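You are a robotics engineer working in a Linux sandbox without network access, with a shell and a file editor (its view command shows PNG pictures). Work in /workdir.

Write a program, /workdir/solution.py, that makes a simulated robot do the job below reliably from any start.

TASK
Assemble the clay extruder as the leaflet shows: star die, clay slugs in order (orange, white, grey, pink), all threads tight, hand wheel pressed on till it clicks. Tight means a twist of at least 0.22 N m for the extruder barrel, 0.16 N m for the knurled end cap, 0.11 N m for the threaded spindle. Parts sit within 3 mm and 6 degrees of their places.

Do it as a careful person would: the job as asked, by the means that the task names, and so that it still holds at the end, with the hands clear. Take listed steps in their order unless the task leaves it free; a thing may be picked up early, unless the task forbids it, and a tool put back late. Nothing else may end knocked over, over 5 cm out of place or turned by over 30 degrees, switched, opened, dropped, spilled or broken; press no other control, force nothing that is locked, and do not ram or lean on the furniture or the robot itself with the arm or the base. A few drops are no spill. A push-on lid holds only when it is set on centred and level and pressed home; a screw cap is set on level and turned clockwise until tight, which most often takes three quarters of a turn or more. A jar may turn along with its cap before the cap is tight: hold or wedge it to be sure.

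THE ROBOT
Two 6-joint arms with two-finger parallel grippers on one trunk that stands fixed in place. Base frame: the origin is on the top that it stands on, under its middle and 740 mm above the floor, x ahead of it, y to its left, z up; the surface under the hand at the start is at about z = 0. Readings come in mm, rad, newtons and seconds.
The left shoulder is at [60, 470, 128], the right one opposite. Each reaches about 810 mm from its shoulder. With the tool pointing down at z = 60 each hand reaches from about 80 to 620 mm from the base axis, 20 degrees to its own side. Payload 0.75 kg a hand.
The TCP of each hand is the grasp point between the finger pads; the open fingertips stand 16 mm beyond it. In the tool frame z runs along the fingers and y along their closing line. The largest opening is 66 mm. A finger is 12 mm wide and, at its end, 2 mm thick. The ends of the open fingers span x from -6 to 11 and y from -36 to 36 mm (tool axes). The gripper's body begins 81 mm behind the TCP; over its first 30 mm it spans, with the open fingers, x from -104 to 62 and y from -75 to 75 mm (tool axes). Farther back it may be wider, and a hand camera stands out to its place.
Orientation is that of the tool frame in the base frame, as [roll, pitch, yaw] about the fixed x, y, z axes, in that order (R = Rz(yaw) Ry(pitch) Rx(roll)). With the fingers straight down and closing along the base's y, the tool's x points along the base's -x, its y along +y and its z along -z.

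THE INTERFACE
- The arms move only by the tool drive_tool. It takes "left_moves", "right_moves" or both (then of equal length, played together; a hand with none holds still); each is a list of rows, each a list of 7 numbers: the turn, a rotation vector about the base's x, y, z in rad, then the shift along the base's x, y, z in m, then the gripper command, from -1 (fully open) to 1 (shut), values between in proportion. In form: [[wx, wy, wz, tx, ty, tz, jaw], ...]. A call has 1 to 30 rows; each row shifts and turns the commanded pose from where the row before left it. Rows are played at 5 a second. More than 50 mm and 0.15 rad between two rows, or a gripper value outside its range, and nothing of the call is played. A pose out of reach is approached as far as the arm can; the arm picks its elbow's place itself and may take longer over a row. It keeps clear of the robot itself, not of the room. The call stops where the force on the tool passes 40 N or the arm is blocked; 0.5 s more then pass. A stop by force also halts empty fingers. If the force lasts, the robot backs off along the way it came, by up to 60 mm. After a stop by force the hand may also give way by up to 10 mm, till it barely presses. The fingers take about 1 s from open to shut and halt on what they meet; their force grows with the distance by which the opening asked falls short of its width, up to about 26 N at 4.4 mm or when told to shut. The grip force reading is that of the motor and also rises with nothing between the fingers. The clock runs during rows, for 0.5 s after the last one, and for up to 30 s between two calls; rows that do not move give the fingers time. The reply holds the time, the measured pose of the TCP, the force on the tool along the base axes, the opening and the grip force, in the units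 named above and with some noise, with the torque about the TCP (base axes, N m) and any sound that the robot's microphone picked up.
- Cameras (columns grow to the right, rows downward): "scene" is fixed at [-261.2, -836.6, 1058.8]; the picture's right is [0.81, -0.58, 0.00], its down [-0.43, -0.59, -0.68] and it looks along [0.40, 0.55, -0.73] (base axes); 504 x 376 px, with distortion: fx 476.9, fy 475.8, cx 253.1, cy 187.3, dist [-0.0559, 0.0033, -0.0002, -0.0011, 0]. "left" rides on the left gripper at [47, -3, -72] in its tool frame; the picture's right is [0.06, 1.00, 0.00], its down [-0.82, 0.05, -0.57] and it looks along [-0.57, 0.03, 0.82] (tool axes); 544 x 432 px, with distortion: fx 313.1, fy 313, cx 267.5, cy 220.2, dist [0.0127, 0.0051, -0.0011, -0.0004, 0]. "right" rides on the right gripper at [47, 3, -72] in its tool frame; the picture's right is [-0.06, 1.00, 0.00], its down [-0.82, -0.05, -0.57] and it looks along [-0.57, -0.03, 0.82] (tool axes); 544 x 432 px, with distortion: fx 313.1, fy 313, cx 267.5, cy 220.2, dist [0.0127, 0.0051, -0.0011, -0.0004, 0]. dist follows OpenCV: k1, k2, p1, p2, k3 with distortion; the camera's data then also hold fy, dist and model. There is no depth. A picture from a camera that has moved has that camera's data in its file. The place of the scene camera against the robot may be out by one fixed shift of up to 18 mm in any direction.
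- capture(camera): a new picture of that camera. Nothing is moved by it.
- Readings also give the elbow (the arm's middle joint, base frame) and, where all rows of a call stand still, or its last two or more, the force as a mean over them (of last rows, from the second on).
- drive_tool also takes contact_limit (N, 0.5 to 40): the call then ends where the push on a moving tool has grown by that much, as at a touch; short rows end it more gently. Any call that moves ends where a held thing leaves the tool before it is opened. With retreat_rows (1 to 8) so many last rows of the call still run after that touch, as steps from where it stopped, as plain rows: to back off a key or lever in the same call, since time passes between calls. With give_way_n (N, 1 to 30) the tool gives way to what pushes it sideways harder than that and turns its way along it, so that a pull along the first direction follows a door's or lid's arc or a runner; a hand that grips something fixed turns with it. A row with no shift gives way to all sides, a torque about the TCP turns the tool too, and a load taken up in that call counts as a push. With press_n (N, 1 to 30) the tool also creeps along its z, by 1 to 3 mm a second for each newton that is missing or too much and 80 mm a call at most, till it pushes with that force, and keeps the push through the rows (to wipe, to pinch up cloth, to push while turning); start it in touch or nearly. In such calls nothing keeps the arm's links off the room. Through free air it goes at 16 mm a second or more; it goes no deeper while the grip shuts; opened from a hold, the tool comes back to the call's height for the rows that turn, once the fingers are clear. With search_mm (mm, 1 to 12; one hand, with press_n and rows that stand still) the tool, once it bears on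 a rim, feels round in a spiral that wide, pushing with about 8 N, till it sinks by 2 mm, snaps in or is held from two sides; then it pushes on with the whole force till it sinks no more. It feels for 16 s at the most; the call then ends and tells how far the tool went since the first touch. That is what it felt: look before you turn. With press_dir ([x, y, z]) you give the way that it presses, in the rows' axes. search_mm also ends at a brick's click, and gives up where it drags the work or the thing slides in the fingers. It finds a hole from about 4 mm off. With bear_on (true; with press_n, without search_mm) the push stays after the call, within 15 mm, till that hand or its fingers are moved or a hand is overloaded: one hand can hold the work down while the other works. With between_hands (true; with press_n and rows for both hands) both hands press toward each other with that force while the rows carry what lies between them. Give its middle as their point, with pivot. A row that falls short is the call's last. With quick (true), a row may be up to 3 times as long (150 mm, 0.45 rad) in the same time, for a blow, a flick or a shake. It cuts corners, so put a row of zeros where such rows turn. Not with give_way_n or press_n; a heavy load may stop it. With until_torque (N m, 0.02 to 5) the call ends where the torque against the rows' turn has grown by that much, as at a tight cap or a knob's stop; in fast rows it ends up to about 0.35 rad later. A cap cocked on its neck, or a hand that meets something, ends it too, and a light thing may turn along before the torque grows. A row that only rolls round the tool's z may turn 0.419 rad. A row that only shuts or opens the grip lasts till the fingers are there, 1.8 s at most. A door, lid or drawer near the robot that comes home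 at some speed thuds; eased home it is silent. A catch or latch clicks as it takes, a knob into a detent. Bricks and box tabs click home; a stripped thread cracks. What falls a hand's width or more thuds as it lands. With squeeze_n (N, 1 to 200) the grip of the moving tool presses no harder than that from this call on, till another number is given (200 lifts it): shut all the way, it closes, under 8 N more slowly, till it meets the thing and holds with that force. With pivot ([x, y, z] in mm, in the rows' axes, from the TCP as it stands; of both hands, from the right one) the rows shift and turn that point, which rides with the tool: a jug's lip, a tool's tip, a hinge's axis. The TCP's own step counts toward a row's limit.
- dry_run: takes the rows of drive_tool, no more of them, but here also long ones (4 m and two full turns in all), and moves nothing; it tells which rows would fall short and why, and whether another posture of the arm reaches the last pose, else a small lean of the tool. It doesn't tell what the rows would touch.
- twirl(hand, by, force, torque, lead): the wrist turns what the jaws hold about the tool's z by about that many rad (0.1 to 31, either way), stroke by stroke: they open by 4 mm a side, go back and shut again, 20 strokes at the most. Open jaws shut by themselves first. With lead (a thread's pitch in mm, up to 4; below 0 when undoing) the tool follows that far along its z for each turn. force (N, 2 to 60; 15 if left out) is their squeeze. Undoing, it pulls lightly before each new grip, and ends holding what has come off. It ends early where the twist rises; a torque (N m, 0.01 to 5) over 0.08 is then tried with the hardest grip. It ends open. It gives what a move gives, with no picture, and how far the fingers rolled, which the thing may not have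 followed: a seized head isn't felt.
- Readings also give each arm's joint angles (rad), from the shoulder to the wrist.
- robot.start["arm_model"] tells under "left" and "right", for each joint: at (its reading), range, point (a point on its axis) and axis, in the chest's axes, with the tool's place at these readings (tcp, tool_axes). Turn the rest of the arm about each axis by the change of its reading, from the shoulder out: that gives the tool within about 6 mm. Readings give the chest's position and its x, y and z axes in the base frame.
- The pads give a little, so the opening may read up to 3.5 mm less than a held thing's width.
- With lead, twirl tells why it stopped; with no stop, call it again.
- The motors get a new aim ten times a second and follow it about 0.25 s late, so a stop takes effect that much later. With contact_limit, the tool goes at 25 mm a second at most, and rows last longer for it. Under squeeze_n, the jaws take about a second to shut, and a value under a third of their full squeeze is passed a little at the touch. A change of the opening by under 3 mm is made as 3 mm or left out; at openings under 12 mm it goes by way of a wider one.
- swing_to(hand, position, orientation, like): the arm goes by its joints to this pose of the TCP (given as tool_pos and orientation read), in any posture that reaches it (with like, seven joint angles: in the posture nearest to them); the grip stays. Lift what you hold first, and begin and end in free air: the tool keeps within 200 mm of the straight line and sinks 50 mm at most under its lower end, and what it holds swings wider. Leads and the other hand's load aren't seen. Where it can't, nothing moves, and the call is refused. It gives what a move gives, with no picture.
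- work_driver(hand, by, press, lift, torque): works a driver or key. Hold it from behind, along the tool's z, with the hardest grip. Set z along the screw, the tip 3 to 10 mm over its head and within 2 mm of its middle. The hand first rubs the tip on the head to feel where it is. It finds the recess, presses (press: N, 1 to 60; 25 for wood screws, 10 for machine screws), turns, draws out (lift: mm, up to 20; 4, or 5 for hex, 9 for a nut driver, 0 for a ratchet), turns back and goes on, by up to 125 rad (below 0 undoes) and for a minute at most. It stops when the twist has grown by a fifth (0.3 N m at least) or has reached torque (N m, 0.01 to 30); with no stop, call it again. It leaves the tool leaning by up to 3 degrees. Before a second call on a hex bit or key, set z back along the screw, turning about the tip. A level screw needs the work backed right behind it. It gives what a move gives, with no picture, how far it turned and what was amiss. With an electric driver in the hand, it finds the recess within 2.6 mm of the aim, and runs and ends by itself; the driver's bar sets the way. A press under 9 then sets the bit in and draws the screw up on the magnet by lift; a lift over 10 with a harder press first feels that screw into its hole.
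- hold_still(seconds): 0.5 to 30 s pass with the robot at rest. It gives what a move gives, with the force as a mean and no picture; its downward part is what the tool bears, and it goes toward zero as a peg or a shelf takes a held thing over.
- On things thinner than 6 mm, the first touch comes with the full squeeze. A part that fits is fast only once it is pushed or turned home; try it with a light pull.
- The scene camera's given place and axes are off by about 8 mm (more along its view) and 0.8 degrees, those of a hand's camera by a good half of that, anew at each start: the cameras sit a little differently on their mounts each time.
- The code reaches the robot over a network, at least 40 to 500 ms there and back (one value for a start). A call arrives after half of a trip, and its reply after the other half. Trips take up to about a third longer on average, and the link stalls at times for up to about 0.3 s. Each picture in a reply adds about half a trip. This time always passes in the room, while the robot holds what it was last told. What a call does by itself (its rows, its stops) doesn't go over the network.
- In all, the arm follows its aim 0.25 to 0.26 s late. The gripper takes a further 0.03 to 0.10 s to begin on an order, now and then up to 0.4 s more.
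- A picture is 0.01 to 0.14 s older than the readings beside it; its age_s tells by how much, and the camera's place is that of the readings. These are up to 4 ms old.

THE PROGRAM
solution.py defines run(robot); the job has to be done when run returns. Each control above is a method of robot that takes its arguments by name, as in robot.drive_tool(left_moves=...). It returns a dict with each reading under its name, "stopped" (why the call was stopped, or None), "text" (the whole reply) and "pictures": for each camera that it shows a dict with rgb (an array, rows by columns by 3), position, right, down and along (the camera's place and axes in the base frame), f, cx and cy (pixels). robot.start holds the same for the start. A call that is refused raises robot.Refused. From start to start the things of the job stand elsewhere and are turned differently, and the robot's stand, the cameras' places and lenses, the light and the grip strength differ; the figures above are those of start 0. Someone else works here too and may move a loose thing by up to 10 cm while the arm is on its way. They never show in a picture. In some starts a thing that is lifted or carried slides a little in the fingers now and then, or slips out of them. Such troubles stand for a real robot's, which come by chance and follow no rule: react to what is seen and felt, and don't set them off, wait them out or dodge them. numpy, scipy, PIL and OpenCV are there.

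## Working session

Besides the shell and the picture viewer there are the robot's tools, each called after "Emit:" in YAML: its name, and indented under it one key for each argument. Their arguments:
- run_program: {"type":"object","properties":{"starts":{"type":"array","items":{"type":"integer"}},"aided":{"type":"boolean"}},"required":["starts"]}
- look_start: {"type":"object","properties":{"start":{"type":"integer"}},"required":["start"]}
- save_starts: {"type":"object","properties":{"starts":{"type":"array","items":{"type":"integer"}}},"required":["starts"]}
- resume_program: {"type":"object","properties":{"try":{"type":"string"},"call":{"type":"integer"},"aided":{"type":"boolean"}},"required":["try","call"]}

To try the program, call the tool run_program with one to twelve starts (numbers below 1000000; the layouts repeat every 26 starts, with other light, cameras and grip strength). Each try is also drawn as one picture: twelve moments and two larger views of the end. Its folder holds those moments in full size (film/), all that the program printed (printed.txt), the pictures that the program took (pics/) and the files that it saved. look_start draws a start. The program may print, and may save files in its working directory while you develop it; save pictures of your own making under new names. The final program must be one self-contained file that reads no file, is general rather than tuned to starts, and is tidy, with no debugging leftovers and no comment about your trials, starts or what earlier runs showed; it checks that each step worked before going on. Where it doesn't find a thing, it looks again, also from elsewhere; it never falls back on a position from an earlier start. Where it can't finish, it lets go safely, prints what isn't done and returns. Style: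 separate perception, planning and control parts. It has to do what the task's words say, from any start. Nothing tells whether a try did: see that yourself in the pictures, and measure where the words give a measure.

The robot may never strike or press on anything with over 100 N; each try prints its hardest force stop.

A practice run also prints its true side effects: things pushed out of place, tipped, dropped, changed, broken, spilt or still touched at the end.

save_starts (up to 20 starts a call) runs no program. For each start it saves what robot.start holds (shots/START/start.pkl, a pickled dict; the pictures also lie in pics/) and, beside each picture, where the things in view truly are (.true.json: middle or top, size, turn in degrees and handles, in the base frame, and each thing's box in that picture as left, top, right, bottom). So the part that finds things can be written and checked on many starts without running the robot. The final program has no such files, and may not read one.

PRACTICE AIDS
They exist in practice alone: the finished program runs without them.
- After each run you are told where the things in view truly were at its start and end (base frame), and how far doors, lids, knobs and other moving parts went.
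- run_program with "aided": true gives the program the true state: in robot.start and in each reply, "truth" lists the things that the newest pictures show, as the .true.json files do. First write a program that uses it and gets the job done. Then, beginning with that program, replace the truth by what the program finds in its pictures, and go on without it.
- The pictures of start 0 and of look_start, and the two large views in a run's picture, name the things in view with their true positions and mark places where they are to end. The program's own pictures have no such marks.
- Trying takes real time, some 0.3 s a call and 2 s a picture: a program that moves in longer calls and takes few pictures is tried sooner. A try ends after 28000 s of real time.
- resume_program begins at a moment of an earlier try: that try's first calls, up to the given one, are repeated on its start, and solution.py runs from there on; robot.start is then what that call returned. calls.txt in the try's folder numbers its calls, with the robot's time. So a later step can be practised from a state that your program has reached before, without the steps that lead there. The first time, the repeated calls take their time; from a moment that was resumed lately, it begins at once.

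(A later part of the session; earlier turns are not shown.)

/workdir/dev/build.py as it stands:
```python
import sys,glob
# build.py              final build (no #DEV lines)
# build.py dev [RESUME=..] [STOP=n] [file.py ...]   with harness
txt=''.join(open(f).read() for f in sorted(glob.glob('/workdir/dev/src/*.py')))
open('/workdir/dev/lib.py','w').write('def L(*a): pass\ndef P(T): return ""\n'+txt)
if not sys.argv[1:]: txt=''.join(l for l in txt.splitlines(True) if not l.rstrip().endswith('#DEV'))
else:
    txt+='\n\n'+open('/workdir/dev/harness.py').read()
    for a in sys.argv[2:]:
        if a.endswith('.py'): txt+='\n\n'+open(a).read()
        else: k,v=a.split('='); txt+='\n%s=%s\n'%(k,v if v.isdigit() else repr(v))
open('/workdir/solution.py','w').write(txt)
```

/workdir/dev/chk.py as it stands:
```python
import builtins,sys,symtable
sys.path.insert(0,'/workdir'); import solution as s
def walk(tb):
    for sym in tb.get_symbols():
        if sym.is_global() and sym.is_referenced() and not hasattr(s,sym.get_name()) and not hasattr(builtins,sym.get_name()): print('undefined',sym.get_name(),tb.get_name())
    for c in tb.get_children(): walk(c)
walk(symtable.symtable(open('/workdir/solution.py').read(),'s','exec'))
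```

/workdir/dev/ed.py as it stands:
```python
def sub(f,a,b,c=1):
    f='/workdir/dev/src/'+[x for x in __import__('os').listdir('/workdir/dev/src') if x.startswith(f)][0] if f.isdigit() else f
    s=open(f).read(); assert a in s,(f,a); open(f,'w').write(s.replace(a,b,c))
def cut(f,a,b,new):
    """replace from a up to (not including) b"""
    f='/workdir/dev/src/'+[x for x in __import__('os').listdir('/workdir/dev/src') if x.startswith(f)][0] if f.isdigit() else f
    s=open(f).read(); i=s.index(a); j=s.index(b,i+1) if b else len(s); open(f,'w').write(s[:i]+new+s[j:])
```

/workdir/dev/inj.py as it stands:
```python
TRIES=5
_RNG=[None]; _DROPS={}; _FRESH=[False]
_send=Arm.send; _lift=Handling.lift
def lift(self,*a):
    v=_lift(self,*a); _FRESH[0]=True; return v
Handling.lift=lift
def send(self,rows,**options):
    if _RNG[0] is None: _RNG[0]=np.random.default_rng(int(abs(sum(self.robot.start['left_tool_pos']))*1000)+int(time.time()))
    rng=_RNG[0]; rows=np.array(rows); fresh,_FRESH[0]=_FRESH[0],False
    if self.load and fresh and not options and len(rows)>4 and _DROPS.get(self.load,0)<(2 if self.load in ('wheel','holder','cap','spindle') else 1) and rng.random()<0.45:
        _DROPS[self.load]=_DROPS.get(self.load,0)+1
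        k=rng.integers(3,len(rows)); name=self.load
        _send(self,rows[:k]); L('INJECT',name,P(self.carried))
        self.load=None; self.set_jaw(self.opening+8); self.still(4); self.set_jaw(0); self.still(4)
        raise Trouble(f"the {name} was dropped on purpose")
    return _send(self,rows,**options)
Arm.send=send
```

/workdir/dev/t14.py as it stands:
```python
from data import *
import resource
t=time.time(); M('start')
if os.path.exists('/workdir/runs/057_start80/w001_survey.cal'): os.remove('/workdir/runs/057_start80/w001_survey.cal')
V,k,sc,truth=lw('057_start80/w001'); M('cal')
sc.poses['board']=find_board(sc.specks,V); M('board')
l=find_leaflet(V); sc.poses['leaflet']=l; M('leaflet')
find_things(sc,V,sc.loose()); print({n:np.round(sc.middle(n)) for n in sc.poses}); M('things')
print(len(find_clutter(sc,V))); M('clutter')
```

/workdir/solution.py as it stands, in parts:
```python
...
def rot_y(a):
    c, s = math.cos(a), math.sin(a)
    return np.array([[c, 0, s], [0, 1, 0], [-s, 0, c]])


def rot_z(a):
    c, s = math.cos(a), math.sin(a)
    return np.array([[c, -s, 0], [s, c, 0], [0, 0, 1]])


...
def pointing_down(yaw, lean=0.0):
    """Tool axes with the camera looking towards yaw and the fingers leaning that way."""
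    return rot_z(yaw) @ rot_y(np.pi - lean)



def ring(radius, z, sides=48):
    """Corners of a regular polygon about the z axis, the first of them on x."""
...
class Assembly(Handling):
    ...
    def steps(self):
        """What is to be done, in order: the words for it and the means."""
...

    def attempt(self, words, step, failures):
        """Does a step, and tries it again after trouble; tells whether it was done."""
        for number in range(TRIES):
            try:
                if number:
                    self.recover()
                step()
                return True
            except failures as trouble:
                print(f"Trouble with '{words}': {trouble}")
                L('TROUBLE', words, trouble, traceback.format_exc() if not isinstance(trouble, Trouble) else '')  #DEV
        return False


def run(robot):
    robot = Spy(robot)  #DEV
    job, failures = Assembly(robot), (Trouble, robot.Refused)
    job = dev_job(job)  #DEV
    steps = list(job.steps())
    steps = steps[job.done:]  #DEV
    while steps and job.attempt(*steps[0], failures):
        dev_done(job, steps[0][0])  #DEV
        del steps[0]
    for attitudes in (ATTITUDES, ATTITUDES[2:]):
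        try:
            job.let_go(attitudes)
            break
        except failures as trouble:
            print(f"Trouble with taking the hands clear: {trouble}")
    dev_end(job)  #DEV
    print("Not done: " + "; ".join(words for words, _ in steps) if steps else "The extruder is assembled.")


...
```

```bash
cd /workdir/dev; cat src/40_views.py src/45_fit.py src/55_measure.py
```

```text
# ======================================================================================
# Perception: pictures and self-calibration
# ======================================================================================


def sample(image, uv):
    """Bilinear lookup at pixel places of any shape."""
    flat = np.asarray(uv, np.float32).reshape(-1, 2)
    rows = np.resize(flat, (-(-len(flat) // 1024), 1024, 2))
    values = cv2.remap(image, rows, None, cv2.INTER_LINEAR, borderMode=cv2.BORDER_REPLICATE)
    return values.reshape(-1, *image.shape[2:])[:len(flat)].reshape(*np.shape(uv)[:-1], *image.shape[2:])


def ground_grid(x_range, y_range, step, z):
    x, y = np.meshgrid(np.arange(*x_range, step), np.arange(*y_range, step), indexing="ij")
    return np.stack([x, y, np.full(x.shape, z)], -1).astype(np.float32)


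class View:
    """A picture of a hand camera with the posture that it was taken from."""

    def __init__(self, picture, kin, read_joints, opening):
        self.rgb = np.ascontiguousarray(picture["rgb"])
        self.focal = np.array([picture["f"], picture.get("fy", picture["f"])])
        self.middle = np.array([picture["cx"], picture["cy"]]) - 0.5
        self.dist = np.array(picture.get("dist", np.zeros(5)), float)
        self.kin, self.read_joints, self.opening = kin, read_joints, opening
        self.smooth = cv2.GaussianBlur(self.rgb.astype(np.float32), (0, 0), 0.8)
        self.colours = None
        self.place()

    @cached_property
    def slopes(self):
        """The picture's gradient to the right and downward, in 128ths of a grey level a pixel."""
        return [np.round(cv2.Scharr(self.smooth, -1, *way, scale=4)).astype(np.int16) for way in ((1, 0), (0, 1))]

    def place(self):
        """Takes over the arm's present calibration and masks the fingers."""
        self.tool = self.kin.tool(self.read_joints + self.kin.offsets)
        self.camera = self.tool @ self.kin.mount
        self.eye = self.camera[:3, 3]
        self.open_area = np.ones(self.rgb.shape[:2], np.uint8)
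        front, tip_front, tip_back, back = FINGER_OUTLINE
        outline = np.array([front + 0.7 * (front - tip_front), tip_front, tip_back, back,
                            back + [0, 90, 0], front + [-12, 90, -30]]) + [0, self.opening / 2, 0]
        for side in (1, -1):
            corners = self.project(apply(self.tool, outline * [1, side, 1]), distorted=False)
            cv2.fillPoly(self.open_area, [np.round(corners).astype(np.int32)], 0)
        self.open_area = cv2.erode(self.open_area, np.ones((7, 7)), borderValue=0)

    def project(self, points, camera=None, distorted=True):
        camera = self.camera if camera is None else camera
        local = (points - camera[:3, 3]) @ camera[:3, :3]
        xy = local[..., :2] / np.maximum(local[..., 2:], 1e-3)
        if distorted:
            xy = np.clip(xy, -3, 3)
            x, y = xy[..., 0], xy[..., 1]
            k1, k2, p1, p2, _ = self.dist
            r = x * x + y * y
            gain = 1 + r * (k1 + k2 * r)
            xy = np.stack([x * gain + 2 * p1 * x * y + p2 * (r + 2 * x * x),
                           y * gain + 2 * p2 * x * y + p1 * (r + 2 * y * y)], -1)
        return xy * self.focal + self.middle

    def directions(self, uv):
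        """Unit rays through pixels, in the camera's own axes."""
        K = np.array([[self.focal[0], 0, self.middle[0]], [0, self.focal[1], self.middle[1]], [0, 0, 1]])
        xy = cv2.undistortPoints(np.asarray(uv, float).reshape(-1, 1, 2), K, self.dist).reshape(-1, 2)
        return unit(np.c_[xy, np.ones(len(xy))])

    def shows(self, uv):
        return sample(self.open_area, uv) > 0


def finger_edges(view, mount):
    """Pixels along both fingers' outlines and the outward normals there."""
    points, ahead, signs = [], [], []
    for side in (1, -1):
        outline = (FINGER_OUTLINE + [0, view.opening / 2, 0]) * [1, side, 1]
        for a, b, steps in ((0, 1, np.linspace(0.1, 0.95, 24)), (1, 2, np.linspace(0.2, 0.8, 6)),
                            (2, 3, np.linspace(0.05, 0.7, 16))):
            points.append(outline[a] + steps[:, None] * (outline[b] - outline[a]))
            ahead.append(points[-1] + unit(outline[b] - outline[a]))
            signs += [side] * len(steps)
    uv = view.project(np.vstack(points), mount)
    along = unit(view.project(np.vstack(ahead), mount) - uv)
    return uv, np.c_[along[:, 1], -along[:, 0]] * np.array(signs)[:, None]


def peak_offset(before, at, after):
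    """Where a parabola through three samples peaks, from the middle one."""
    return np.clip(0.5 * (before - after) / np.minimum(before - 2 * at + after, -1e-9), -1, 1)


def find_fingers(views):
    """Locates the fingers in one hand's pictures: a first mount and their outline's pixels."""
    view = views[0]
    image = np.median([v.smooth.mean(2) for v in views], axis=0).astype(np.float32)
    logs = np.log(image + 10)

    def contrast(mount, gap):
        uv, normal = finger_edges(view, mount)
        return np.minimum(sample(logs, uv + gap * normal) - sample(logs, uv - gap * normal), 0.8).sum()

    mount = view.kin.mount
    for steps, gap in (((np.arange(-10, 11, 2), np.arange(-10, 11, 2), np.arange(-18, 19, 3)), 6),
                       ((np.arange(-2, 2.1, 0.7), np.arange(-2, 2.1, 0.7), np.arange(-4, 4.1, 1)), 2.5)):
        mount = max((mount @ pose(d) for d in itertools.product(*steps)), key=lambda m: contrast(m, gap))
    uv, normal = finger_edges(view, mount)
    reach = np.arange(-6, 6.1, 0.5)
    slope = np.gradient(sample(image, uv[:, None] + reach[:, None] * normal[:, None]), axis=1)
    slope = cv2.GaussianBlur(slope, (5, 1), 1.0)
    best, rows = 1 + slope[:, 1:-1].argmax(1), np.arange(len(uv))
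    fine = peak_offset(slope[rows, best - 1], slope[rows, best], slope[rows, best + 1])
    edge = uv + (reach[best] + 0.5 * fine)[:, None] * normal
    inside = np.all((edge > 6) & (edge < np.array(image.shape[::-1]) - 7), axis=1)
    return mount, edge, inside & (slope[rows, best] > 1)


def track_grain(views, search):
    """Follows specks of the table from picture to picture: rows of view, track, u, v."""
    step, half = 0.8, 14
    grid = ground_grid((60, 640), (-560, 520), step, BOARD[2])
    flats = []
    for view in views:
        uv = np.vstack([view.project(strip).astype(np.float32) for strip in np.array_split(grid, 16)])
        r, g, b = cv2.split(cv2.GaussianBlur(view.smooth, (0, 0), 2))
        wood = cv2.morphologyEx(((r > 1.06 * g) & (g > 1.04 * b)).astype(np.uint8), cv2.MORPH_CLOSE, np.ones((9, 9)))
        usable = cv2.remap(wood * view.open_area, uv, None, cv2.INTER_NEAREST)
        usable[np.linalg.norm(grid - view.eye.astype(np.float32), axis=-1) > 500] = 0
        flat = cv2.remap(np.log(view.rgb.mean(2, dtype=np.float32) + 10), uv, None, cv2.INTER_CUBIC)
        flats.append((cv2.GaussianBlur(flat, (0, 0), 1.0) - cv2.GaussianBlur(flat, (0, 0), 5),
                      cv2.erode(usable, np.ones((25, 25)), borderValue=0)))
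    rows, count, span = [], 0, half + int(search / step)
    for i, (flat, usable) in enumerate(flats):
        specks = cv2.goodFeaturesToTrack(flat, 70, 0.03, 18, mask=usable, blockSize=7)
        for col, row in [] if specks is None else specks.reshape(-1, 2).astype(int):
            patch = flat[row - half:row + half + 1, col - half:col + half + 1]
            if patch.shape != (2 * half + 1,) * 2:
                continue
            seen = [(i, grid[row, col])]
            for j, (other, other_usable) in enumerate(flats):
                if j == i or not other_usable[row, col]:
                    continue
                top, left = max(0, row - span), max(0, col - span)
                match = cv2.matchTemplate(other[top:row + span + 1, left:col + span + 1], patch, cv2.TM_CCOEFF_NORMED)
                r, c = np.unravel_index(match.argmax(), match.shape)
                rivals = match.copy()
                rivals[max(0, r - 4):r + 5, max(0, c - 4):c + 5] = 0
                if (match[r, c] > max(0.72, rivals.max() + 0.1) and 0 < r < len(match) - 1
                        and 0 < c < match.shape[1] - 1 and other_usable[top + r + half, left + c + half]):
                    fine = [peak_offset(*match[r - 1:r + 2, c]), peak_offset(*match[r, c - 1:c + 2]), 0]
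                    seen.append((j, grid[top + r + half, left + c + half] + step * np.array(fine)))
            if len(seen) > 1:
                rows += [(j, count, *views[j].project(place)) for j, place in seen]
                count += 1
    return np.array(rows).reshape(-1, 4)


def table_level(heights):
    """The table's height among specks that lie on it or on the board."""
    levels = np.arange(-7, 7.1, 0.5)[:, None]
    misses = np.minimum(np.abs(heights - levels), np.abs(heights - levels - BOARD[2]))
    return levels[np.minimum(misses, 2.5).sum(1).argmin(), 0]


def calibrate(views):
    """Fits both arms' joint offsets and camera mounts to the fingers and the table's grain.

    Returns the tracked specks of the table in the base frame.
    """
    arms = list({id(v.kin): v.kin for v in views}.values())
    arm_of = [arms.index(v.kin) for v in views]
    fingers = []
    for kin in arms:
        own = [v for v in views if v.kin is kin]
        kin.mount, edge, good = find_fingers(own)
        fingers.append((own[0], kin.mount, edge, good))
    spread = np.tile(np.r_[np.array([1.0, 0.5, 0.5, 3, 3, 3]) * DEG, 5, 5, 5, np.full(3, 0.4 * DEG)], len(arms))

    def unpack(x):
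        x = (x * spread).reshape(-1, 12)
        return x[:, :6], [f[1] @ pose(d[6:9], rot_vec(d[9:])) for f, d in zip(fingers, x)]

    def intersect(x, levels, trust):
        offsets, mounts = unpack(x)
        cameras = np.array([v.kin.tool(v.read_joints + offsets[a]) @ mounts[a] for v, a in zip(views, arm_of)])
        rays, eyes = np.einsum("nij,nj->ni", cameras[seen_in, :3, :3], local), cameras[seen_in, :3, 3]
        across = np.eye(3) - rays[:, :, None] * rays[:, None, :]
        A, b = np.add.reduceat(across, first), np.add.reduceat(np.einsum("nij,nj->ni", across, eyes), first)
        A[:, 2, 2] += trust ** 2
        b[:, 2] += trust ** 2 * levels
        points = np.linalg.solve(A, b[..., None])[..., 0]
        return points, np.einsum("nij,nj->ni", across, points[track] - eyes)

    def errors(x, levels, trust):
        points, misses = intersect(x, levels, trust)
        outlines = []
        for (view, _, edge, good), mount in zip(fingers, unpack(x)[1]):
            uv, normal = finger_edges(view, mount)
            outlines.append(((uv - edge) * normal).sum(1)[good])
        return np.concatenate([misses.ravel(), trust * (points[:, 2] - levels), *outlines, 0.5 * x])

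    x = np.zeros(len(spread))
    for search, scales in ((45, (8, 2, 0.6)), (12, (0.4,))):
        for view in views:
            view.place()
        rows = track_grain(views, search)
        if len(rows) < 150:
            raise Trouble("the table shows too little grain to calibrate the cameras")
        seen_in, track = rows[:, 0].astype(int), rows[:, 1].astype(int)
        first = np.flatnonzero(np.diff(track, prepend=-1))
        local = np.vstack([views[j].directions(uv) for j, uv in zip(seen_in, rows[:, 2:])])
        levels, trust = np.full(len(first), BOARD[2] * 0.7), np.full(len(first), 0.05)
        for scale in scales:
            x = least_squares(errors, x, loss="cauchy", f_scale=scale, max_nfev=12, args=(levels, trust)).x
        for _ in range(2):
            points, misses = intersect(x, levels, np.full(len(first), 0.02))
            heights = points[:, 2] - table_level(points[:, 2])
            levels = np.where(heights > BOARD[2] / 2, BOARD[2], 0.0)
            sure = (np.abs(heights - levels) < 2.5) & (np.maximum.reduceat(np.abs(misses).max(1), first) < 1)
            trust = np.where(sure, 0.5, 0.02)
            x = least_squares(errors, x, loss="soft_l1", f_scale=0.3, max_nfev=8, args=(levels, trust)).x
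        for kin, offsets, mount in zip(arms, *unpack(x)):
            kin.offsets, kin.mount = offsets, mount
    for view in views:
        view.place()
    if sure.mean() < 0.5:
        raise Trouble("the pictures of the table do not agree with each other")
    return points[sure]



# ======================================================================================
# Perception: fitting a shape to edges
# ======================================================================================


def visible_outline(shape, T, view, others=()):
    """Pieces of a shape's edges that a view shows: places, pixels, normals, weights and which are on the border.

    others are (shape, pose) pairs that may stand in the way. On the border the normals point outwards.
    """
    eye, pieces = apply(inverse(T), view.eye), []
    for solid in shape:
        own = solid.outline(eye)
        for other in shape:
            if other is not solid:
                own = own[~other.hides(own[:, :3], eye)]
        pieces.append(own)
    points, extents, outwards = (vectors @ T[:3, :3].T for vectors in np.split(np.vstack(pieces), 3, axis=1))
    points = points + T[:3, 3]
    uv = view.project(points)
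    clear = view.shows(uv) & ((points - view.eye) @ view.camera[:3, 2] > 20)
    for other, place in others:
        back = inverse(place)
        for solid in other:
            clear[clear] = ~solid.hides(apply(back, points[clear]), apply(back, view.eye))
    points, uv, extents, outwards = points[clear], uv[clear], extents[clear], outwards[clear]
    along = view.project(points + extents / 2) - view.project(points - extents / 2)
    normals = unit(along[:, ::-1] * [1, -1])
    normals[((view.project(points + outwards) - uv) * normals).sum(1) < 0] *= -1
    return points, uv, normals, np.minimum(np.linalg.norm(along, axis=1) / 3, 1.5), outwards.any(1)


def edges_across(view, uv, normal, reach, tint, border):
    """The four clearest edges on each line through a pixel: their offsets and strengths (0 to about 1).

    On the border of a thing of some tint, those count most that have the tint on their inner side.
    """
    steps = np.arange(-int(reach) - 1, int(reach) + 2.0)
    pixels = uv[:, None] + steps[:, None] * normal[:, None]
    du, dv = (sample(slope, pixels) / 128 for slope in view.slopes)
    nu, nv = normal.T[:, :, None, None]
    across, along = np.linalg.norm(du * nu + dv * nv, axis=-1), np.linalg.norm(dv * nu - du * nv, axis=-1)
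    power = np.maximum(across ** 2 - 3 * along ** 2, 0)
    strength = power / (power + (0.035 * (sample(view.smooth, pixels).mean(-1) + 30)) ** 2) * view.shows(pixels)
    if tint:
        shares = share_of(tint, sample(against_wood(view), pixels))
        falls = cv2.filter2D(shares, -1, np.array([[1, 1, 1, 0, -1, -1, -1]]) / 3, borderType=cv2.BORDER_REPLICATE)
        strength *= 1 + np.clip(3 * falls, -0.9, 0.5) * border[:, None]
    before, at, after = across[:, :-2], across[:, 1:-1], across[:, 2:]
    strength = strength[:, 1:-1] * (at > before) * (at >= after) * (0.5 + 0.5 * at / (at.max(1, keepdims=True) + 1e-6))
    best = np.argsort(-strength, axis=1)[:, :4]
    return [np.take_along_axis(a, best, 1) for a in (steps[1:-1] + peak_offset(before, at, after), strength)]


def edge_evidence(shape, T, views, others, reach, pivot, tint):
    """For each visible piece of edge: pixels moved per change of pose, nearby edges and a weight."""
    found = []
    for view in views:
        points, uv, normal, weight, border = visible_outline(shape, T, view, others)
        if len(points) > 5:
            slopes = np.stack([((view.project(points + 0.1 * axis) - uv) * normal).sum(1) * 10 for axis in np.eye(3)], 1)
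            pixels = min(4 + reach * np.linalg.norm(slopes, axis=1).max(), 40)
            edges = edges_across(view, uv, normal, pixels, tint, border)
            found.append((np.c_[slopes, np.cross(points - pivot, slopes)], *edges, weight))
    return [np.concatenate(column) for column in zip(*found)]


def fit_shape(shape, T, views, spread, others=(), about=None, tint=None):
    """Moves a shape from a guessed pose onto the edges in some views.

    spread tells how far off the guess may be: three shifts (mm) and three turns (degrees),
    along the axes of the pose about. Returns the pose and the share of its outline that lies on edges.
    """
    about = pose(T[:3, 3]) if about is None else about
    scale = np.kron(np.eye(2), about[:3, :3]) * (np.array(spread, float) * [1, 1, 1, DEG, DEG, DEG])
    guess, x = T, np.zeros(6)
    for reach, widths in ((1.5 * max(spread[:3]), (2.0, 1.4)), (0.5, (1.4, 1.0, 0.8)), (0.0, (0.8, 0.7, 0.7))):
        evidence = edge_evidence(shape, T, views, others, reach, about[:3, 3] + scale[:3] @ x, tint)
        if not evidence:
            return T, 0.0
        J, offsets, strengths, weights = evidence
        J, step = J @ scale, np.zeros(6)

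        def support(moves, width):
            misses = offsets - moves[..., None]
            return misses, strengths * np.exp(-0.5 * (misses / width) ** 2)

        if reach > 0.5:
            pixels = np.sqrt(weights @ J ** 2 / weights.sum())
            counts = np.minimum(np.ceil(1.5 * pixels / 1.8) * (pixels > 1), 12)
            while np.prod(2 * counts + 1) > 3000:
                counts[counts.argmax()] -= 1
            grid = np.array(list(itertools.product(*(np.linspace(-1.5, 1.5, 2 * int(n) + 1) * (n > 0) for n in counts))))
            some = slice(None, None, len(J) // 250 + 1)
            near = strengths[some] * np.exp(-0.125 * (offsets[some] - (grid @ J[some].T)[..., None]) ** 2)
            step = grid[(near.max(-1) @ weights[some] * np.exp(-0.02 * (grid ** 2).sum(1))).argmax()]
        for width in widths * 2:
            misses, votes = support(J @ step, width)
            rows, best = np.arange(len(J)), votes.argmax(1)
            trust = 0.3 * weights * votes[rows, best]
            step = step + np.linalg.solve(J.T @ (trust[:, None] * J) + np.eye(6), J.T @ (trust * misses[rows, best]) - x - step)
        x = x + step
        change = scale @ x
        T = pose(about[:3, 3] + change[:3], rot_vec(change[3:])) @ shifted(guess, -about[:3, 3])
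    return T, float(support(J @ step, 1.0)[1].max(1) @ weights / (weights.sum() + 5))
# ======================================================================================
# Perception: measuring from close by
# ======================================================================================


def turn_to_corners(T, views):
    """The holder's pose with its x axis on a corner of the hexagon, whose tips shine beside the tube."""
    shine = np.zeros(60)
    for view in views:
        points = apply(T, ring(22.6, 16, 360))
        uv = view.project(points)
        facing = (unit(view.eye - points) * unit(points - apply(T, [0, 0, 16]))).sum(1) > 0.05
        white = sample(view.smooth, uv).min(1)
        peaks = (white - np.maximum(np.roll(white, 12), np.roll(white, -12))) * facing * view.shows(uv)
        shine += np.maximum(peaks, 0).reshape(6, 60).sum(0)
    shine = sum(np.roll(shine, k) * (5 - abs(k)) for k in range(-4, 5))
    L('  shine', shine.max(), np.median(shine), shine.argmax())  #DEV
    return T @ pose(R=rot_z(shine.argmax() * DEG))


def fit_mounted(scene, name, view, spread, others=()):
    """Fits the stand, the block or a part of the extruder about its known pose."""
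    others = [*others, *((SHAPES[n], scene.poses[n]) for n in ("stand", *scene.assembled) if n != name)]
    return fit_shape(SHAPES[name], scene.poses[name], [view], spread, others)


def height_in_tube(scene, name, view):
    """How far above its seat a part lies in its tube, by the size of the dark gap about it; None if it isn't seen.

    A slug's own face is in shade, but the wall next to it mirrors its colour.
    """
    logs, radius = np.log(view.smooth.max(2) + 10), SHAPES[name][0].high[0]
    offsets = np.array(list(itertools.product(*[np.arange(-3, 3.1, 0.5)] * 2, np.arange(-24, 20.1))))
    faces = apply(scene.seat(name), height_of(name) * UP) + offsets[:, None]
    lit, gap = (sample(logs, view.project(faces + ring(radius + step, 0, 24)))
                for step in ((0.1, -1.4) if name in SLUGS else (-2.0, -0.3)))
    clarity = np.tanh(1.5 * (lit - gap)).mean(1)
    L('  in tube', name, offsets[clarity.argmax()], '%.2f' % clarity.max())  #DEV
    return offsets[clarity.argmax(), 2] if clarity.max() > 0.55 else None


def shade_in_hand(T, view):
    """How light a held slug is against the table, as a logarithm."""
    return float(np.median(sample(against_wood(view), view.project(slug_top(T)))[:, 2]))


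def fit_held(name, held, view):
    """A held part's pose in the tool frame and how well it fits; it may have slid since it was last seen."""
    pads = view.tool @ pose([PAD_X, 0, 8])
    fits = [fit_shape(SHAPES[name], view.tool @ held, [view], spread, about=pads)
            for spread in ((0.4,) * 6, (2, 0.5, 1, 2, 2, 2), (4, 0.5, 5, 2, 10, 2))]
    L('    fits %.2f %.2f %.2f' % tuple(f[1] for f in fits), P(inverse(view.tool) @ fits[2][0]))  #DEV
    T, support = fits[np.argmax([support - doubt for (_, support), doubt in zip(fits, (0, 0.03, 0.11))])]
    return inverse(view.tool) @ T, support
```

```bash
cd /workdir/dev; cat src/50_find.py
```

```text
# ======================================================================================
# Perception: colours
# ======================================================================================

TINTS = {"stand": "green", "block": "pine", "holder": "blue", "cap": "blue", "star die": "gold", "orange slug": "orange",
         "pink slug": "pink", "wheel": "dark", "square die": "dark", "piston": "dark", "white slug": "pale",
         "grey slug": "pale", "barrel": "steel", "spindle": "steel"}  # the easiest to find come first
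PALE_SLUGS = ("white slug", "grey slug")
MAP_STEP = 2.5
MAP_RANGE = (30, 700), (-560, 520)


def ramp(x, low, high):
    return np.clip((x - low) / (high - low), 0, 1)


def against_wood(view):
    """Redness, blueness and lightness of each pixel, as logarithms against the wood about it."""
    if view.colours is None:
        r, g, b = cv2.split(np.log(view.smooth + 6))
        red, blue = r - g, b - g
        warm = (red > 0.08) & (blue < -0.15) & (view.open_area > 0)
        if warm.any():
            red, blue = red - np.median(red[warm]), blue - np.median(blue[warm])
        wood = (np.hypot(red, blue) < 0.06) * view.open_area.astype(np.float32) + 1e-4
        total, count = (cv2.GaussianBlur(cv2.resize(a, None, fx=1 / 8, fy=1 / 8, interpolation=cv2.INTER_AREA), (0, 0), 6)
                        for a in (g * wood, wood))
        view.colours = cv2.merge([red, blue, g - cv2.resize(total / count, g.shape[::-1])])
    return view.colours


def share_of(tint, colours):
    """How much some colours have of a tint, from 0 to 1."""
    red, blue, light = np.moveaxis(colours, -1, 0)
    cool, green = blue - red, ramp(-red - blue, 0.08, 0.18) * ramp(-red, 0.26, 0.36)
    neutral = ramp(cool, 0.85, 0.7) * (1 - green)
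    plain = neutral * ramp(cool, 0.25, 0.42) * ramp(red, -0.04, -0.13)
    return {
        "green": lambda: green,
        "blue": lambda: ramp(cool, 0.7, 0.95) * (1 - green),
        "pink": lambda: ramp(red + blue, 0.17, 0.28) * ramp(blue, 0.2, 0.3) * ramp(cool, 0.7, 0.6),
        "orange": lambda: ramp(red + 0.4 * blue, 0.05, 0.14) * ramp(blue, 0.25, 0.17),
        "gold": lambda: np.maximum(ramp(blue, -0.1, -0.25),
                                   0.7 * ramp(light, 0.2, 0.35) * ramp(red, -0.08, -0.15) * ramp(red + blue, 0.12, 0.02)),
        "dark": lambda: plain * ramp(light, 0.03, -0.12),
        "pale": lambda: plain * ramp(light, -0.08, 0.06),
        "bright": lambda: plain * ramp(light, -0.3, -0.1),
        "steel": lambda: neutral * ramp(cool, 0.1, 0.35),
        "pine": lambda: ramp(light, 0.15, 0.35) * ramp(np.abs(blue), 0.2, 0.1),
        "shade": lambda: ramp(light, -0.2, -0.5),
        "any": lambda: ramp(np.hypot(red, blue), 0.08, 0.2),
        "odd": lambda: np.maximum(ramp(np.hypot(red, blue), 0.12, 0.25) * ramp(light, 0.1, -0.05),
                                  ramp(np.hypot(red, blue), 0.3, 0.4)),
    }[tint]()


def looks(name, T, eye_height=np.inf):
    """The shape and the tint by which a thing is known.

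    From above, an upright barrel mirrors the table, but for its mouth, and an overturned holder shows its bright sole.
    """
    if name == "barrel" and on_end(T) and eye_height > 150:
        return BARREL_MOUTHS[int(T[2, 2] > 0)], "shade"
    if name == "holder" and on_end(T) and T[2, 2] < 0:
        return HOLDER_SOLE, "bright"
    return SHAPES[name], TINTS[name]


def silhouette(shape, T, view):
    mask = np.zeros(view.open_area.shape, np.uint8)
    for solid in shape:
        corners = apply(T, solid.corners)
        if ((corners - view.eye) @ view.camera[:3, 2]).min() < 15:
            corners = np.vstack([corners, apply(T, solid.edges[:, :3])])
            corners = corners[(corners - view.eye) @ view.camera[:3, 2] > 15]
        if len(corners) > 2:
            cv2.fillConvexPoly(mask, cv2.convexHull(np.round(view.project(corners, distorted=False)).astype(np.int32)), 1)
    return mask


def unexplained(scene, view, ignore=()):
    """The pixels that show neither the robot nor any of the things that have been found."""
    covered = sum(silhouette(shape, T, view) for shape, T in scene.bodies(ignore))
    return view.open_area * (cv2.dilate(covered, np.ones((5, 5))) == 0)


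def tint_contrast(name, T, views):
    """How much more of its tint there is within a thing's outline than in a band about it.

    Glare makes any top pale, so burnt-out pixels count only for the pale slugs, whose flanks must have no colour.
    """
    shape, own = looks(name, T, min((view.eye[2] for view in views), default=np.inf))
    areas = [np.zeros((0, 4))], [np.zeros((0, 4))]
    for view in views:
        mask = silhouette(shape, T, view)
        for pixels, area in zip(areas, (cv2.erode(mask, np.ones((3, 3))), cv2.dilate(mask, np.ones((15, 15))) - mask)):
            area = (area & view.open_area) > 0
            pixels.append(np.c_[against_wood(view)[area], view.smooth[area, 1]])

    def contrast(tint):
        means = []
        for pixels in map(np.vstack, areas):
            weights = np.maximum(ramp(pixels[:, 3], 245, 225), 1.0 if tint in ("pale", "bright") else 0.04)
            means.append(weights @ share_of(tint, pixels[:, :3]) / max(weights.sum(), 1))
        return means[0] - 0.7 * means[1]
    return contrast(own) - (own == "pale") * max(0.0, contrast("pink"), contrast("orange"))


def exposures(views):
    """How bright each picture is against the others (as a logarithm), from the wood that they share."""
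    grid = ground_grid((100, 520), (-440, 440), 8.0, BOARD[2]).reshape(-1, 3)
    logs = np.full((len(views), len(grid)), np.nan)
    for row, view in zip(logs, views):
        uv = view.project(grid)
        green, off_wood = sample(view.smooth, uv)[:, 1], np.hypot(*sample(against_wood(view), uv).T[:2])
        good = view.shows(uv) & (green < 240) & (off_wood < 0.15) & (np.linalg.norm(grid - view.eye, axis=1) < 450)
        row[good] = np.log(green[good] + 6)
    each, rows = np.eye(len(views)), [np.r_[np.ones(len(views)), 0]]
    for i, j in itertools.combinations(range(len(views)), 2):
        steps = (logs[i] - logs[j])[np.isfinite(logs[i] - logs[j])]
        if len(steps) > 30:
            rows.append(np.sqrt(len(steps)) * np.r_[each[i] - each[j], np.median(steps)])
    return dict(zip(views, np.linalg.lstsq(np.array(rows)[:, :-1], np.array(rows)[:, -1], rcond=None)[0]))


def slug_top(T):
    return apply(T, 8 * UP) + np.vstack([ring(radius, 8, 12) for radius in (3, 6)])


def lightness(T, exposure):
    """How light a slug's upper side is, against the wood about it and in itself."""
    clear, burnt = [], []
    for view in best_views(list(exposure), "white slug", T, 8):
        uv = view.project(slug_top(T))
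        if view.shows(uv).all():
            green = np.median(sample(view.smooth, uv)[:, 1])
            value = np.median(sample(against_wood(view), uv)[:, 2]) + 2 * (np.log(green + 6) - exposure[view])
            (clear if green < 246 else burnt).append(value)
    return np.median(clear) if clear else max(burnt, default=0.0) + 0.3


def tint_from_above(views, masks, tint, z):
    """A map of the table with a tint's mean over all views at one height, and the views' weight."""
    grid = ground_grid(*MAP_RANGE, MAP_STEP, z)
    total, weights = np.zeros((2, *grid.shape[:2]), np.float32)
    for view, mask in zip(views, masks):
        uv = view.project(grid).astype(np.float32)
        weight = cv2.remap(mask, uv, None, cv2.INTER_NEAREST) * ramp(np.linalg.norm(grid - view.eye, axis=-1), 600, 250)
        seen = weight > 0
        total[seen] += weight[seen] * share_of(tint, cv2.remap(against_wood(view), uv, None, cv2.INTER_LINEAR)[seen])
        weights += weight
    return grid, total / (weights + 0.05), weights


# ======================================================================================
# Perception: finding the things
# ======================================================================================


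def about_middle(name, middle, R):
    return pose(middle, R) @ pose([0, 0, -height_of(name) / 2])


def resting(name, point, R, level):
    """The pose of a thing that is turned by R and touches a level, with its middle over a point."""
    T = about_middle(name, [*point[:2], 0], R)
    lowest = min(apply(T, solid.corners)[:, 2].min() for solid in SHAPES[name])
    return shifted(T, (level - min(lowest, T[2, 3])) * UP)


def lying(yaw, name=None):
    return rot_z(yaw * DEG) @ rot_y((83.5 if name == "spindle" else 90) * DEG)


def laid(scene, name, T):
    """How a long part comes to rest on the board, the table or both, where a pose has it lie."""
    along, slopes = np.linspace(0, height_of(name), 55), np.linspace(-0.4, 0.4, 81)
    floors = np.array([scene.level(apply(T, at * UP), name) + max(
        solid.high[0] for solid in SHAPES[name] if solid.low[2] <= at <= solid.high[2]) for at in along])
    heights = (floors - slopes[:, None] * (along - BALANCE[name])).max(1)
    R = turn_onto(T[:3, 2], unit(T[:3, 2] * [1, 1, 0]) + slopes[heights.argmin()] * UP) @ T[:3, :3]
    return pose([*apply(T, BALANCE[name] * UP)[:2], heights.min()], R) @ pose(-BALANCE[name] * UP)


def outlines_from_above(name):
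    """Sets of orientations in which a thing may rest and looks alike from above, each with the height to look at."""
    if name == "barrel":
        return [([lying(yaw) for yaw in range(0, 180, 6)], 26), ([np.eye(3)], 102)]
    if name == "spindle":
        return [([lying(yaw, name) for yaw in range(0, 360, 5)], 18)]
    if name == "holder":
        return [([np.eye(3)], 36), ([rot_y(np.pi)], 40)]
    turns = [rot_z(yaw * DEG) for yaw in range(0, {"stand": 180, "block": 90}.get(name, 1), 10)]
    return [(turns, {"block": 50, "star die": 14, "square die": 16}.get(name, 23))]


def footprint(name, R):
    """A filter that answers to a thing's outline from above, with nothing like it about."""
    outlines = [apply(about_middle(name, [0, 0, 0], R), solid.corners)[:, :2] / MAP_STEP for solid in SHAPES[name]]
    half = int(max(np.abs(o).max() for o in outlines)) + 7
    mask = np.zeros((2 * half + 1,) * 2, np.uint8)
    for outline in outlines:
        cv2.fillConvexPoly(mask, cv2.convexHull(np.round(outline[:, ::-1] + half).astype(np.int32)), 1)
    band = cv2.dilate(mask, np.ones((11, 11))) - cv2.dilate(mask, np.ones((3, 3)))
    return (mask / mask.sum() - band / band.sum()).astype(np.float32)


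def within_reach(points):
    """Which points of the table lie where a hand can get to."""
    x, y = points[..., 0], np.abs(points[..., 1])
    return (np.hypot(x - 60, y - 470) < 720) & (np.hypot(x, y) > 85) & (x < 645) & (y < 525) & ((x > 180) | (y < 345))


def guesses(scene, name, map_of, tint=None, lower=0):
    """Rough poses where the maps of the table show a thing's outline, in its own tint or another."""
    for turns, height in outlines_from_above(name):
        grid, votes, _ = map_of(tint or looks(name, pose(R=turns[0]))[1], height - lower)
        answers = np.array([cv2.filter2D(votes, -1, footprint(name, R)) for R in turns])
        best = answers.max(0) * within_reach(grid)
        peaks = np.argwhere((best == cv2.dilate(best, np.ones((13, 13)))) & (best > max(0.12, 0.35 * best.max())))
        for row, col in sorted(peaks, key=lambda p: -best[tuple(p)])[:6]:
            point = grid[row, col].astype(float)
            yield resting(name, point, turns[answers[:, row, col].argmax()], scene.level(point, name))
    if name == "spindle" and "block" in scene.poses:
        yield pose(apply(scene.poses["block"], BLOCK_FLOOR * UP))
    if name == "holder" and "stand" in scene.poses:  # it may have fallen into the pocket or onto its rim
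        yield from (scene.seat(name), pose(scene.top("stand")))


def attitudes(scene, name, T, slack):
    """The ways in which a thing may rest near a guess: a pose, how far off it may be, and how likely it is."""
    middle, width = apply(T, [0, 0, height_of(name) / 2]), 2 * max(solid.high[0] for solid in SHAPES[name])
    level = scene.level(middle, name)
    if name not in PARTS:
        yield T, (slack, slack, 0.5, 0, 0, 1.3 * slack * (name != "square die")), 1.0
    elif name == "holder" and middle[2] > level + 30:
        yield T, (slack, slack, 3, 5, 5, 0), 1.0
    elif name in BALANCE and on_end(T):
        yield T, (slack, slack, 0.5, 0, 0, 0), 1.0
    elif name in BALANCE:
        yield laid(scene, name, T), (2.2 * slack, slack, 0.7, 0, 0.7, 4), 1.0
        yield T, (2.2 * slack, slack, 0.6 * slack, 0, 0.8 * slack, 4), 0.8
        if "stand" in scene.poses and scene.inside("stand", middle) > -40:  # it may be propped up on the stand
            yield shifted(T, 9 * UP), (2.2 * slack, slack, 0.8 * slack, 0, slack, 4), 0.8
            inwards = unit((scene.middle("stand") - middle) * [1, 1, 0])
            for slope, way, rise in itertools.product((0.35, 0.6, 0.9), (1, -1)[:1 + (name == "spindle")], (0, 10)):
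                R = turn_onto(UP, way * (inwards + slope * UP))
                yield resting(name, middle, R, scene.poses["stand"][2, 3] + rise), (2 * slack, slack, 3, 0, 5, 9), 0.95
    else:
        yield resting(name, middle, np.eye(3), level), (slack, slack, 0.5, 0, 0, 0), 1.0
        if not PARTS[name].either_way_up:
            yield resting(name, middle, rot_y(np.pi), level), (slack, slack, 0.5, 0, 0, 0), 1.0
        for under in ("board", "stand"):
            if under in scene.poses and abs(scene.inside(under, middle)) < width / 2 + 3:
                low = scene.poses[under][2, 3]
                other = low if level > low + 3 else low + SHAPES[under][0].high[2]
                yield resting(name, middle, np.eye(3), other), (slack, slack, 0.5, 0, 0, 0), 1.0
                for slope in (20, 31, 42):
                    R = turn_onto(np.array([1.0, 0, 0]), scene.way_off(under, middle)) @ rot_y(slope * DEG)
                    yield resting(name, middle, R, low), (slack, slack, 0.7, 1.5, 5, 0), 0.96
        for yaw in range(0, 180 if PARTS[name].either_way_up else 360, 30) if name != "star die" else ():
            yield resting(name, middle, lying(yaw), level), (slack, slack, 1, 0, 0, 15), 0.85 if name in SLUGS else 0.7


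def best_views(views, name, T, count=5):
    """The views that show most of a thing from nearest by."""
    points = apply(T, np.vstack([solid.corners for solid in SHAPES[name]]))

    def merit(view):
        return view.shows(view.project(points)).mean() / np.linalg.norm(points.mean(0) - view.eye)
    return sorted((v for v in views if merit(v) > 0), key=merit, reverse=True)[:count]


def bore_belies(T, views):
    """Whether the views show the other face of the wheel than this pose would: only its foot has a dark bore."""
    wrong = []
    for view in views:
        facing = unit(view.eye - T[:3, 3]) @ T[:3, 2]
        inner, outer = (view.project(apply(T, ring(radius, height_of("wheel") * (facing > 0), 16))) for radius in (4, 10))
        if abs(facing) > 0.6 and view.shows(outer).all():
            dark = np.median(sample(view.smooth, inner)) + 10 < 0.75 * (np.median(sample(view.smooth, outer)) + 10)
            wrong.append(dark == (facing > 0))
    return sum(wrong) > len(wrong) / 2


def refine(scene, name, guess, views, slack, doubt=None):
    """Fits a thing that rests within slack mm of a guess: its pose and how well it fits.

    With a doubt, the guess's own tilt is preferred, and others count only for that share.
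    """
    middle = apply(guess, [0, 0, height_of(name) / 2])
    views, fits = best_views(views, name, guess), []
    others = [(SHAPES[n], T) for n, T in scene.poses.items()
              if n not in (name, "board") and np.linalg.norm(T[:2, 3] - middle[:2]) < 130]
    ways = list(attitudes(scene, name, guess, slack))
    if doubt is not None:
        ways = [(guess, (*ways[0][1][:3], 0, 0, 4), 1.0)] + [
            (T, spread, likely * (0.95 if T[:3, 2] @ guess[:3, 2] < -0.99 else doubt)) for T, spread, likely in ways]
    for T, spread, likely in ways:
        about = pose(apply(T, [0, 0, height_of(name) / 2]), rot_z(math.atan2(T[1, 2], T[0, 2])))
        T, support = fit_shape(SHAPES[name], T, views, spread, others, about, TINTS[name])
        amiss = scene.sunk(name, T) > 5 or (name == "wheel" and bore_belies(T, views))
        fits.append((support * likely * (0.6 if amiss else 1.0), len(fits), T))
    support, _, T = max(fits)
    return T, support * float(ramp(tint_contrast(name, T, views), 0.0, 0.45))


def find_board(specks, views):
    """The board's pose, roughly from the heights of the table's specks, then from its edges."""
    high = specks[:, 2] > BOARD[2] / 2
    centres = ground_grid((250, 450), (-150, 150), 4.0, 0.0).reshape(-1, 3).astype(float)
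    wrong = (np.all(np.abs(specks[:, :2] - centres[:, None, :2]) < BOARD[:2] / 2, axis=2) != high).sum(1)
    return fit_shape(SHAPES["board"], pose(centres[wrong <= wrong.min() + 2].mean(0)), views, (10, 16, 0, 0, 0, 2))[0]


def find_leaflet(views):
    """The leaflet's pose, from the wide pale face behind the board; None if it isn't seen."""
    grid, votes, _ = tint_from_above(views, [view.open_area for view in views], "pale", 3.0)
    width, depth = int(420 / MAP_STEP), int(25 / MAP_STEP)
    step = np.full((2 * depth + 1, width + 2 * depth + 1), -1.0, np.float32)
    step[depth:, depth:-depth] = 1
    answer = cv2.filter2D(votes, -1, step / (width * depth))
    row, col = np.unravel_index(answer.argmax(), answer.shape)
    if answer[row, col] < 0.2:
        return None
    return fit_shape(SHAPES["leaflet"], pose([*grid[row, col, :2], 0]), views, (6, 10, 0, 0, 0, 3))[0]


def find_group(scene, views, names, also_on=(), least=0.33):
    """Finds things of one tint, the best fits first, where nothing else is known to be."""
    masks = [unexplained(scene, view, also_on) for view in views]
    map_of = cache(partial(tint_from_above, views, masks))
    for way in (None, 0), (None, 13), ("any", 0), (None, -40):  # only its flanks may show the tint, or it may lie high
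        fits = [(name, *refine(scene, name, T, views, 5))
                for name in names if name not in scene.poses for T in guesses(scene, name, map_of, *way)]
        scene.fits = getattr(scene, 'fits', []) + fits  #DEV
        for name, T, quality in sorted(fits, key=lambda fit: -fit[2]):
            middle = apply(T, [0, 0, height_of(name) / 2])
            ruled_out = any(n == name and np.linalg.norm(middle - place) < 15 for n, place in scene.ruled_out)
            apart = scene.gaps(np.r_[middle, 0][None], ["stand"] * (name == "holder"))[0] > 3
            if quality > least and name not in scene.poses and apart and not ruled_out:
                scene.poses[name] = T
                scene.quality[name] = quality  #DEV
        least = max(least, 0.4)


def find_things(scene, views, names):
    """Looks for these things in the views and enters those that it finds in the scene."""
    if "stand" in names and scene.assembled:
        bare = Scene()
        bare.poses["board"] = scene.poses["board"]
        find_group(bare, views, ["stand"])
        scene.move("stand", bare.poses.get("stand", scene.poses["stand"]))
        names = [name for name in names if name != "stand"]
    for name in set(names) & set(scene.poses):
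        scene.remove(name)
    for _, group in itertools.groupby((n for n in TINTS if n in names), key=lambda n: (TINTS[n], n == "spindle")):
        find_group(scene, views, list(group))
    for name in names:
        if name in PARTS and name not in scene.poses and name != "spindle":  # the stand's label looks like the spindle
            find_group(scene, views, [name], also_on=["stand"], least=0.45)
    for name, axis in scene.ends_known.items():
        if name in names and name in scene.poses and axis @ scene.poses[name][:3, 2] < 0:
            scene.poses[name] = upended(name, scene.poses[name])
    if set(PALE_SLUGS) <= set(names):  # they can be told apart only side by side
        found = [scene.poses.pop(name) for name in PALE_SLUGS if name in scene.poses]
        if len(found) == 2:
            scene.lights = [lightness(T, exposures(views)) / 3 for T in found]  #DEV
            scene.poses.update(zip(PALE_SLUGS, sorted(found, key=partial(lightness, exposure=exposures(views)), reverse=True)))


def find_clutter(scene, views):
    """Points on whatever else stands on the table."""
    grid, votes, weights = tint_from_above(views, [unexplained(scene, view) for view in views], "odd", 30.0)
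    solid = cv2.morphologyEx(((votes > 0.75) & (weights > 0.5)).astype(np.uint8), cv2.MORPH_OPEN, np.ones((7, 7)))
    points = grid[::4, ::4][solid[::4, ::4] > 0].astype(float)
    points = np.array([p for p in points if scene.gaps(np.r_[p, 0][None])[0] > 15]).reshape(-1, 3)
    return np.vstack([points + [0, 0, rise] for rise in (-15, 10, 35)])
```

```bash
cd /workdir/dev; python3 - <<'E'
from ed import *
sub('90','def attempt(self, words, step, failures):','def attempt(self, words, step):')
sub('90','''            except failures as trouble:
                print(f"Trouble with '{words}': {trouble}")''','''            except Exception as trouble:  # a refused call or a failed computation counts as well
                print(f"Trouble with '{words}': {trouble}")''')
sub('90','job, failures = Assembly(robot), (Trouble, robot.Refused)','job = Assembly(robot)')
sub('90','job.attempt(*steps[0], failures)','job.attempt(*steps[0])')
sub('90','except failures as trouble:','except Exception as trouble:')
sub('10','''    return rot_z(yaw) @ rot_y(np.pi - lean)



def ring''','''    return rot_z(yaw) @ rot_y(np.pi - lean)


def ring''')
E
grep -n "failures\|attempt" harness.py inj.py
python3 - <<'E'
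import re
s=open('/workdir/dev/build.py').read()
if 'banner' not in s:
    s=s.replace("if not sys.argv[1:]: txt=''.join(l for l in txt.splitlines(True) if not l.rstrip().endswith('#DEV'))","""import re
if not sys.argv[1:]:
    txt=''.join(l for l in txt.splitlines(True) if not l.rstrip().endswith('#DEV'))
    banner=r'(# =+\\n# [^\\n]*\\n# =+\\n)'
    txt=re.sub(r'\\n+'+banner,r'\\n\\n\\n\\1',txt).rstrip()+'\\n'""")
    open('/workdir/dev/build.py','w').write(s)
E
python3 build.py; python3 chk.py | grep -v " top$"; cd ..; wc solution.py; grep -n "DEV\|L(\|show(\|keep_views\|report(" solution.py; awk 'length>130' solution.py | wc -l; awk 'length>120' solution.py | wc -l; python3 -c "import ast;ast.parse(open('solution.py').read())"; tail -22 solution.py
```

```text
harness.py:50:    if STOP and job.done>=STOP: job.attempt=lambda *a: False
  2289  13913 111931 solution.py
1
26
            try:
                if number:
                    self.recover()
                step()
                return True
            except Exception as trouble:  # a refused call or a failed computation counts as well
                print(f"Trouble with '{words}': {trouble}")
        return False


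def run(robot):
    job = Assembly(robot)
    steps = list(job.steps())
    while steps and job.attempt(*steps[0]):
        del steps[0]
    for attitudes in (ATTITUDES, ATTITUDES[2:]):
        try:
            job.let_go(attitudes)
            break
        except Exception as trouble:
            print(f"Trouble with taking the hands clear: {trouble}")
    print("Not done: " + "; ".join(words for words, _ in steps) if steps else "The extruder is assembled.")
```

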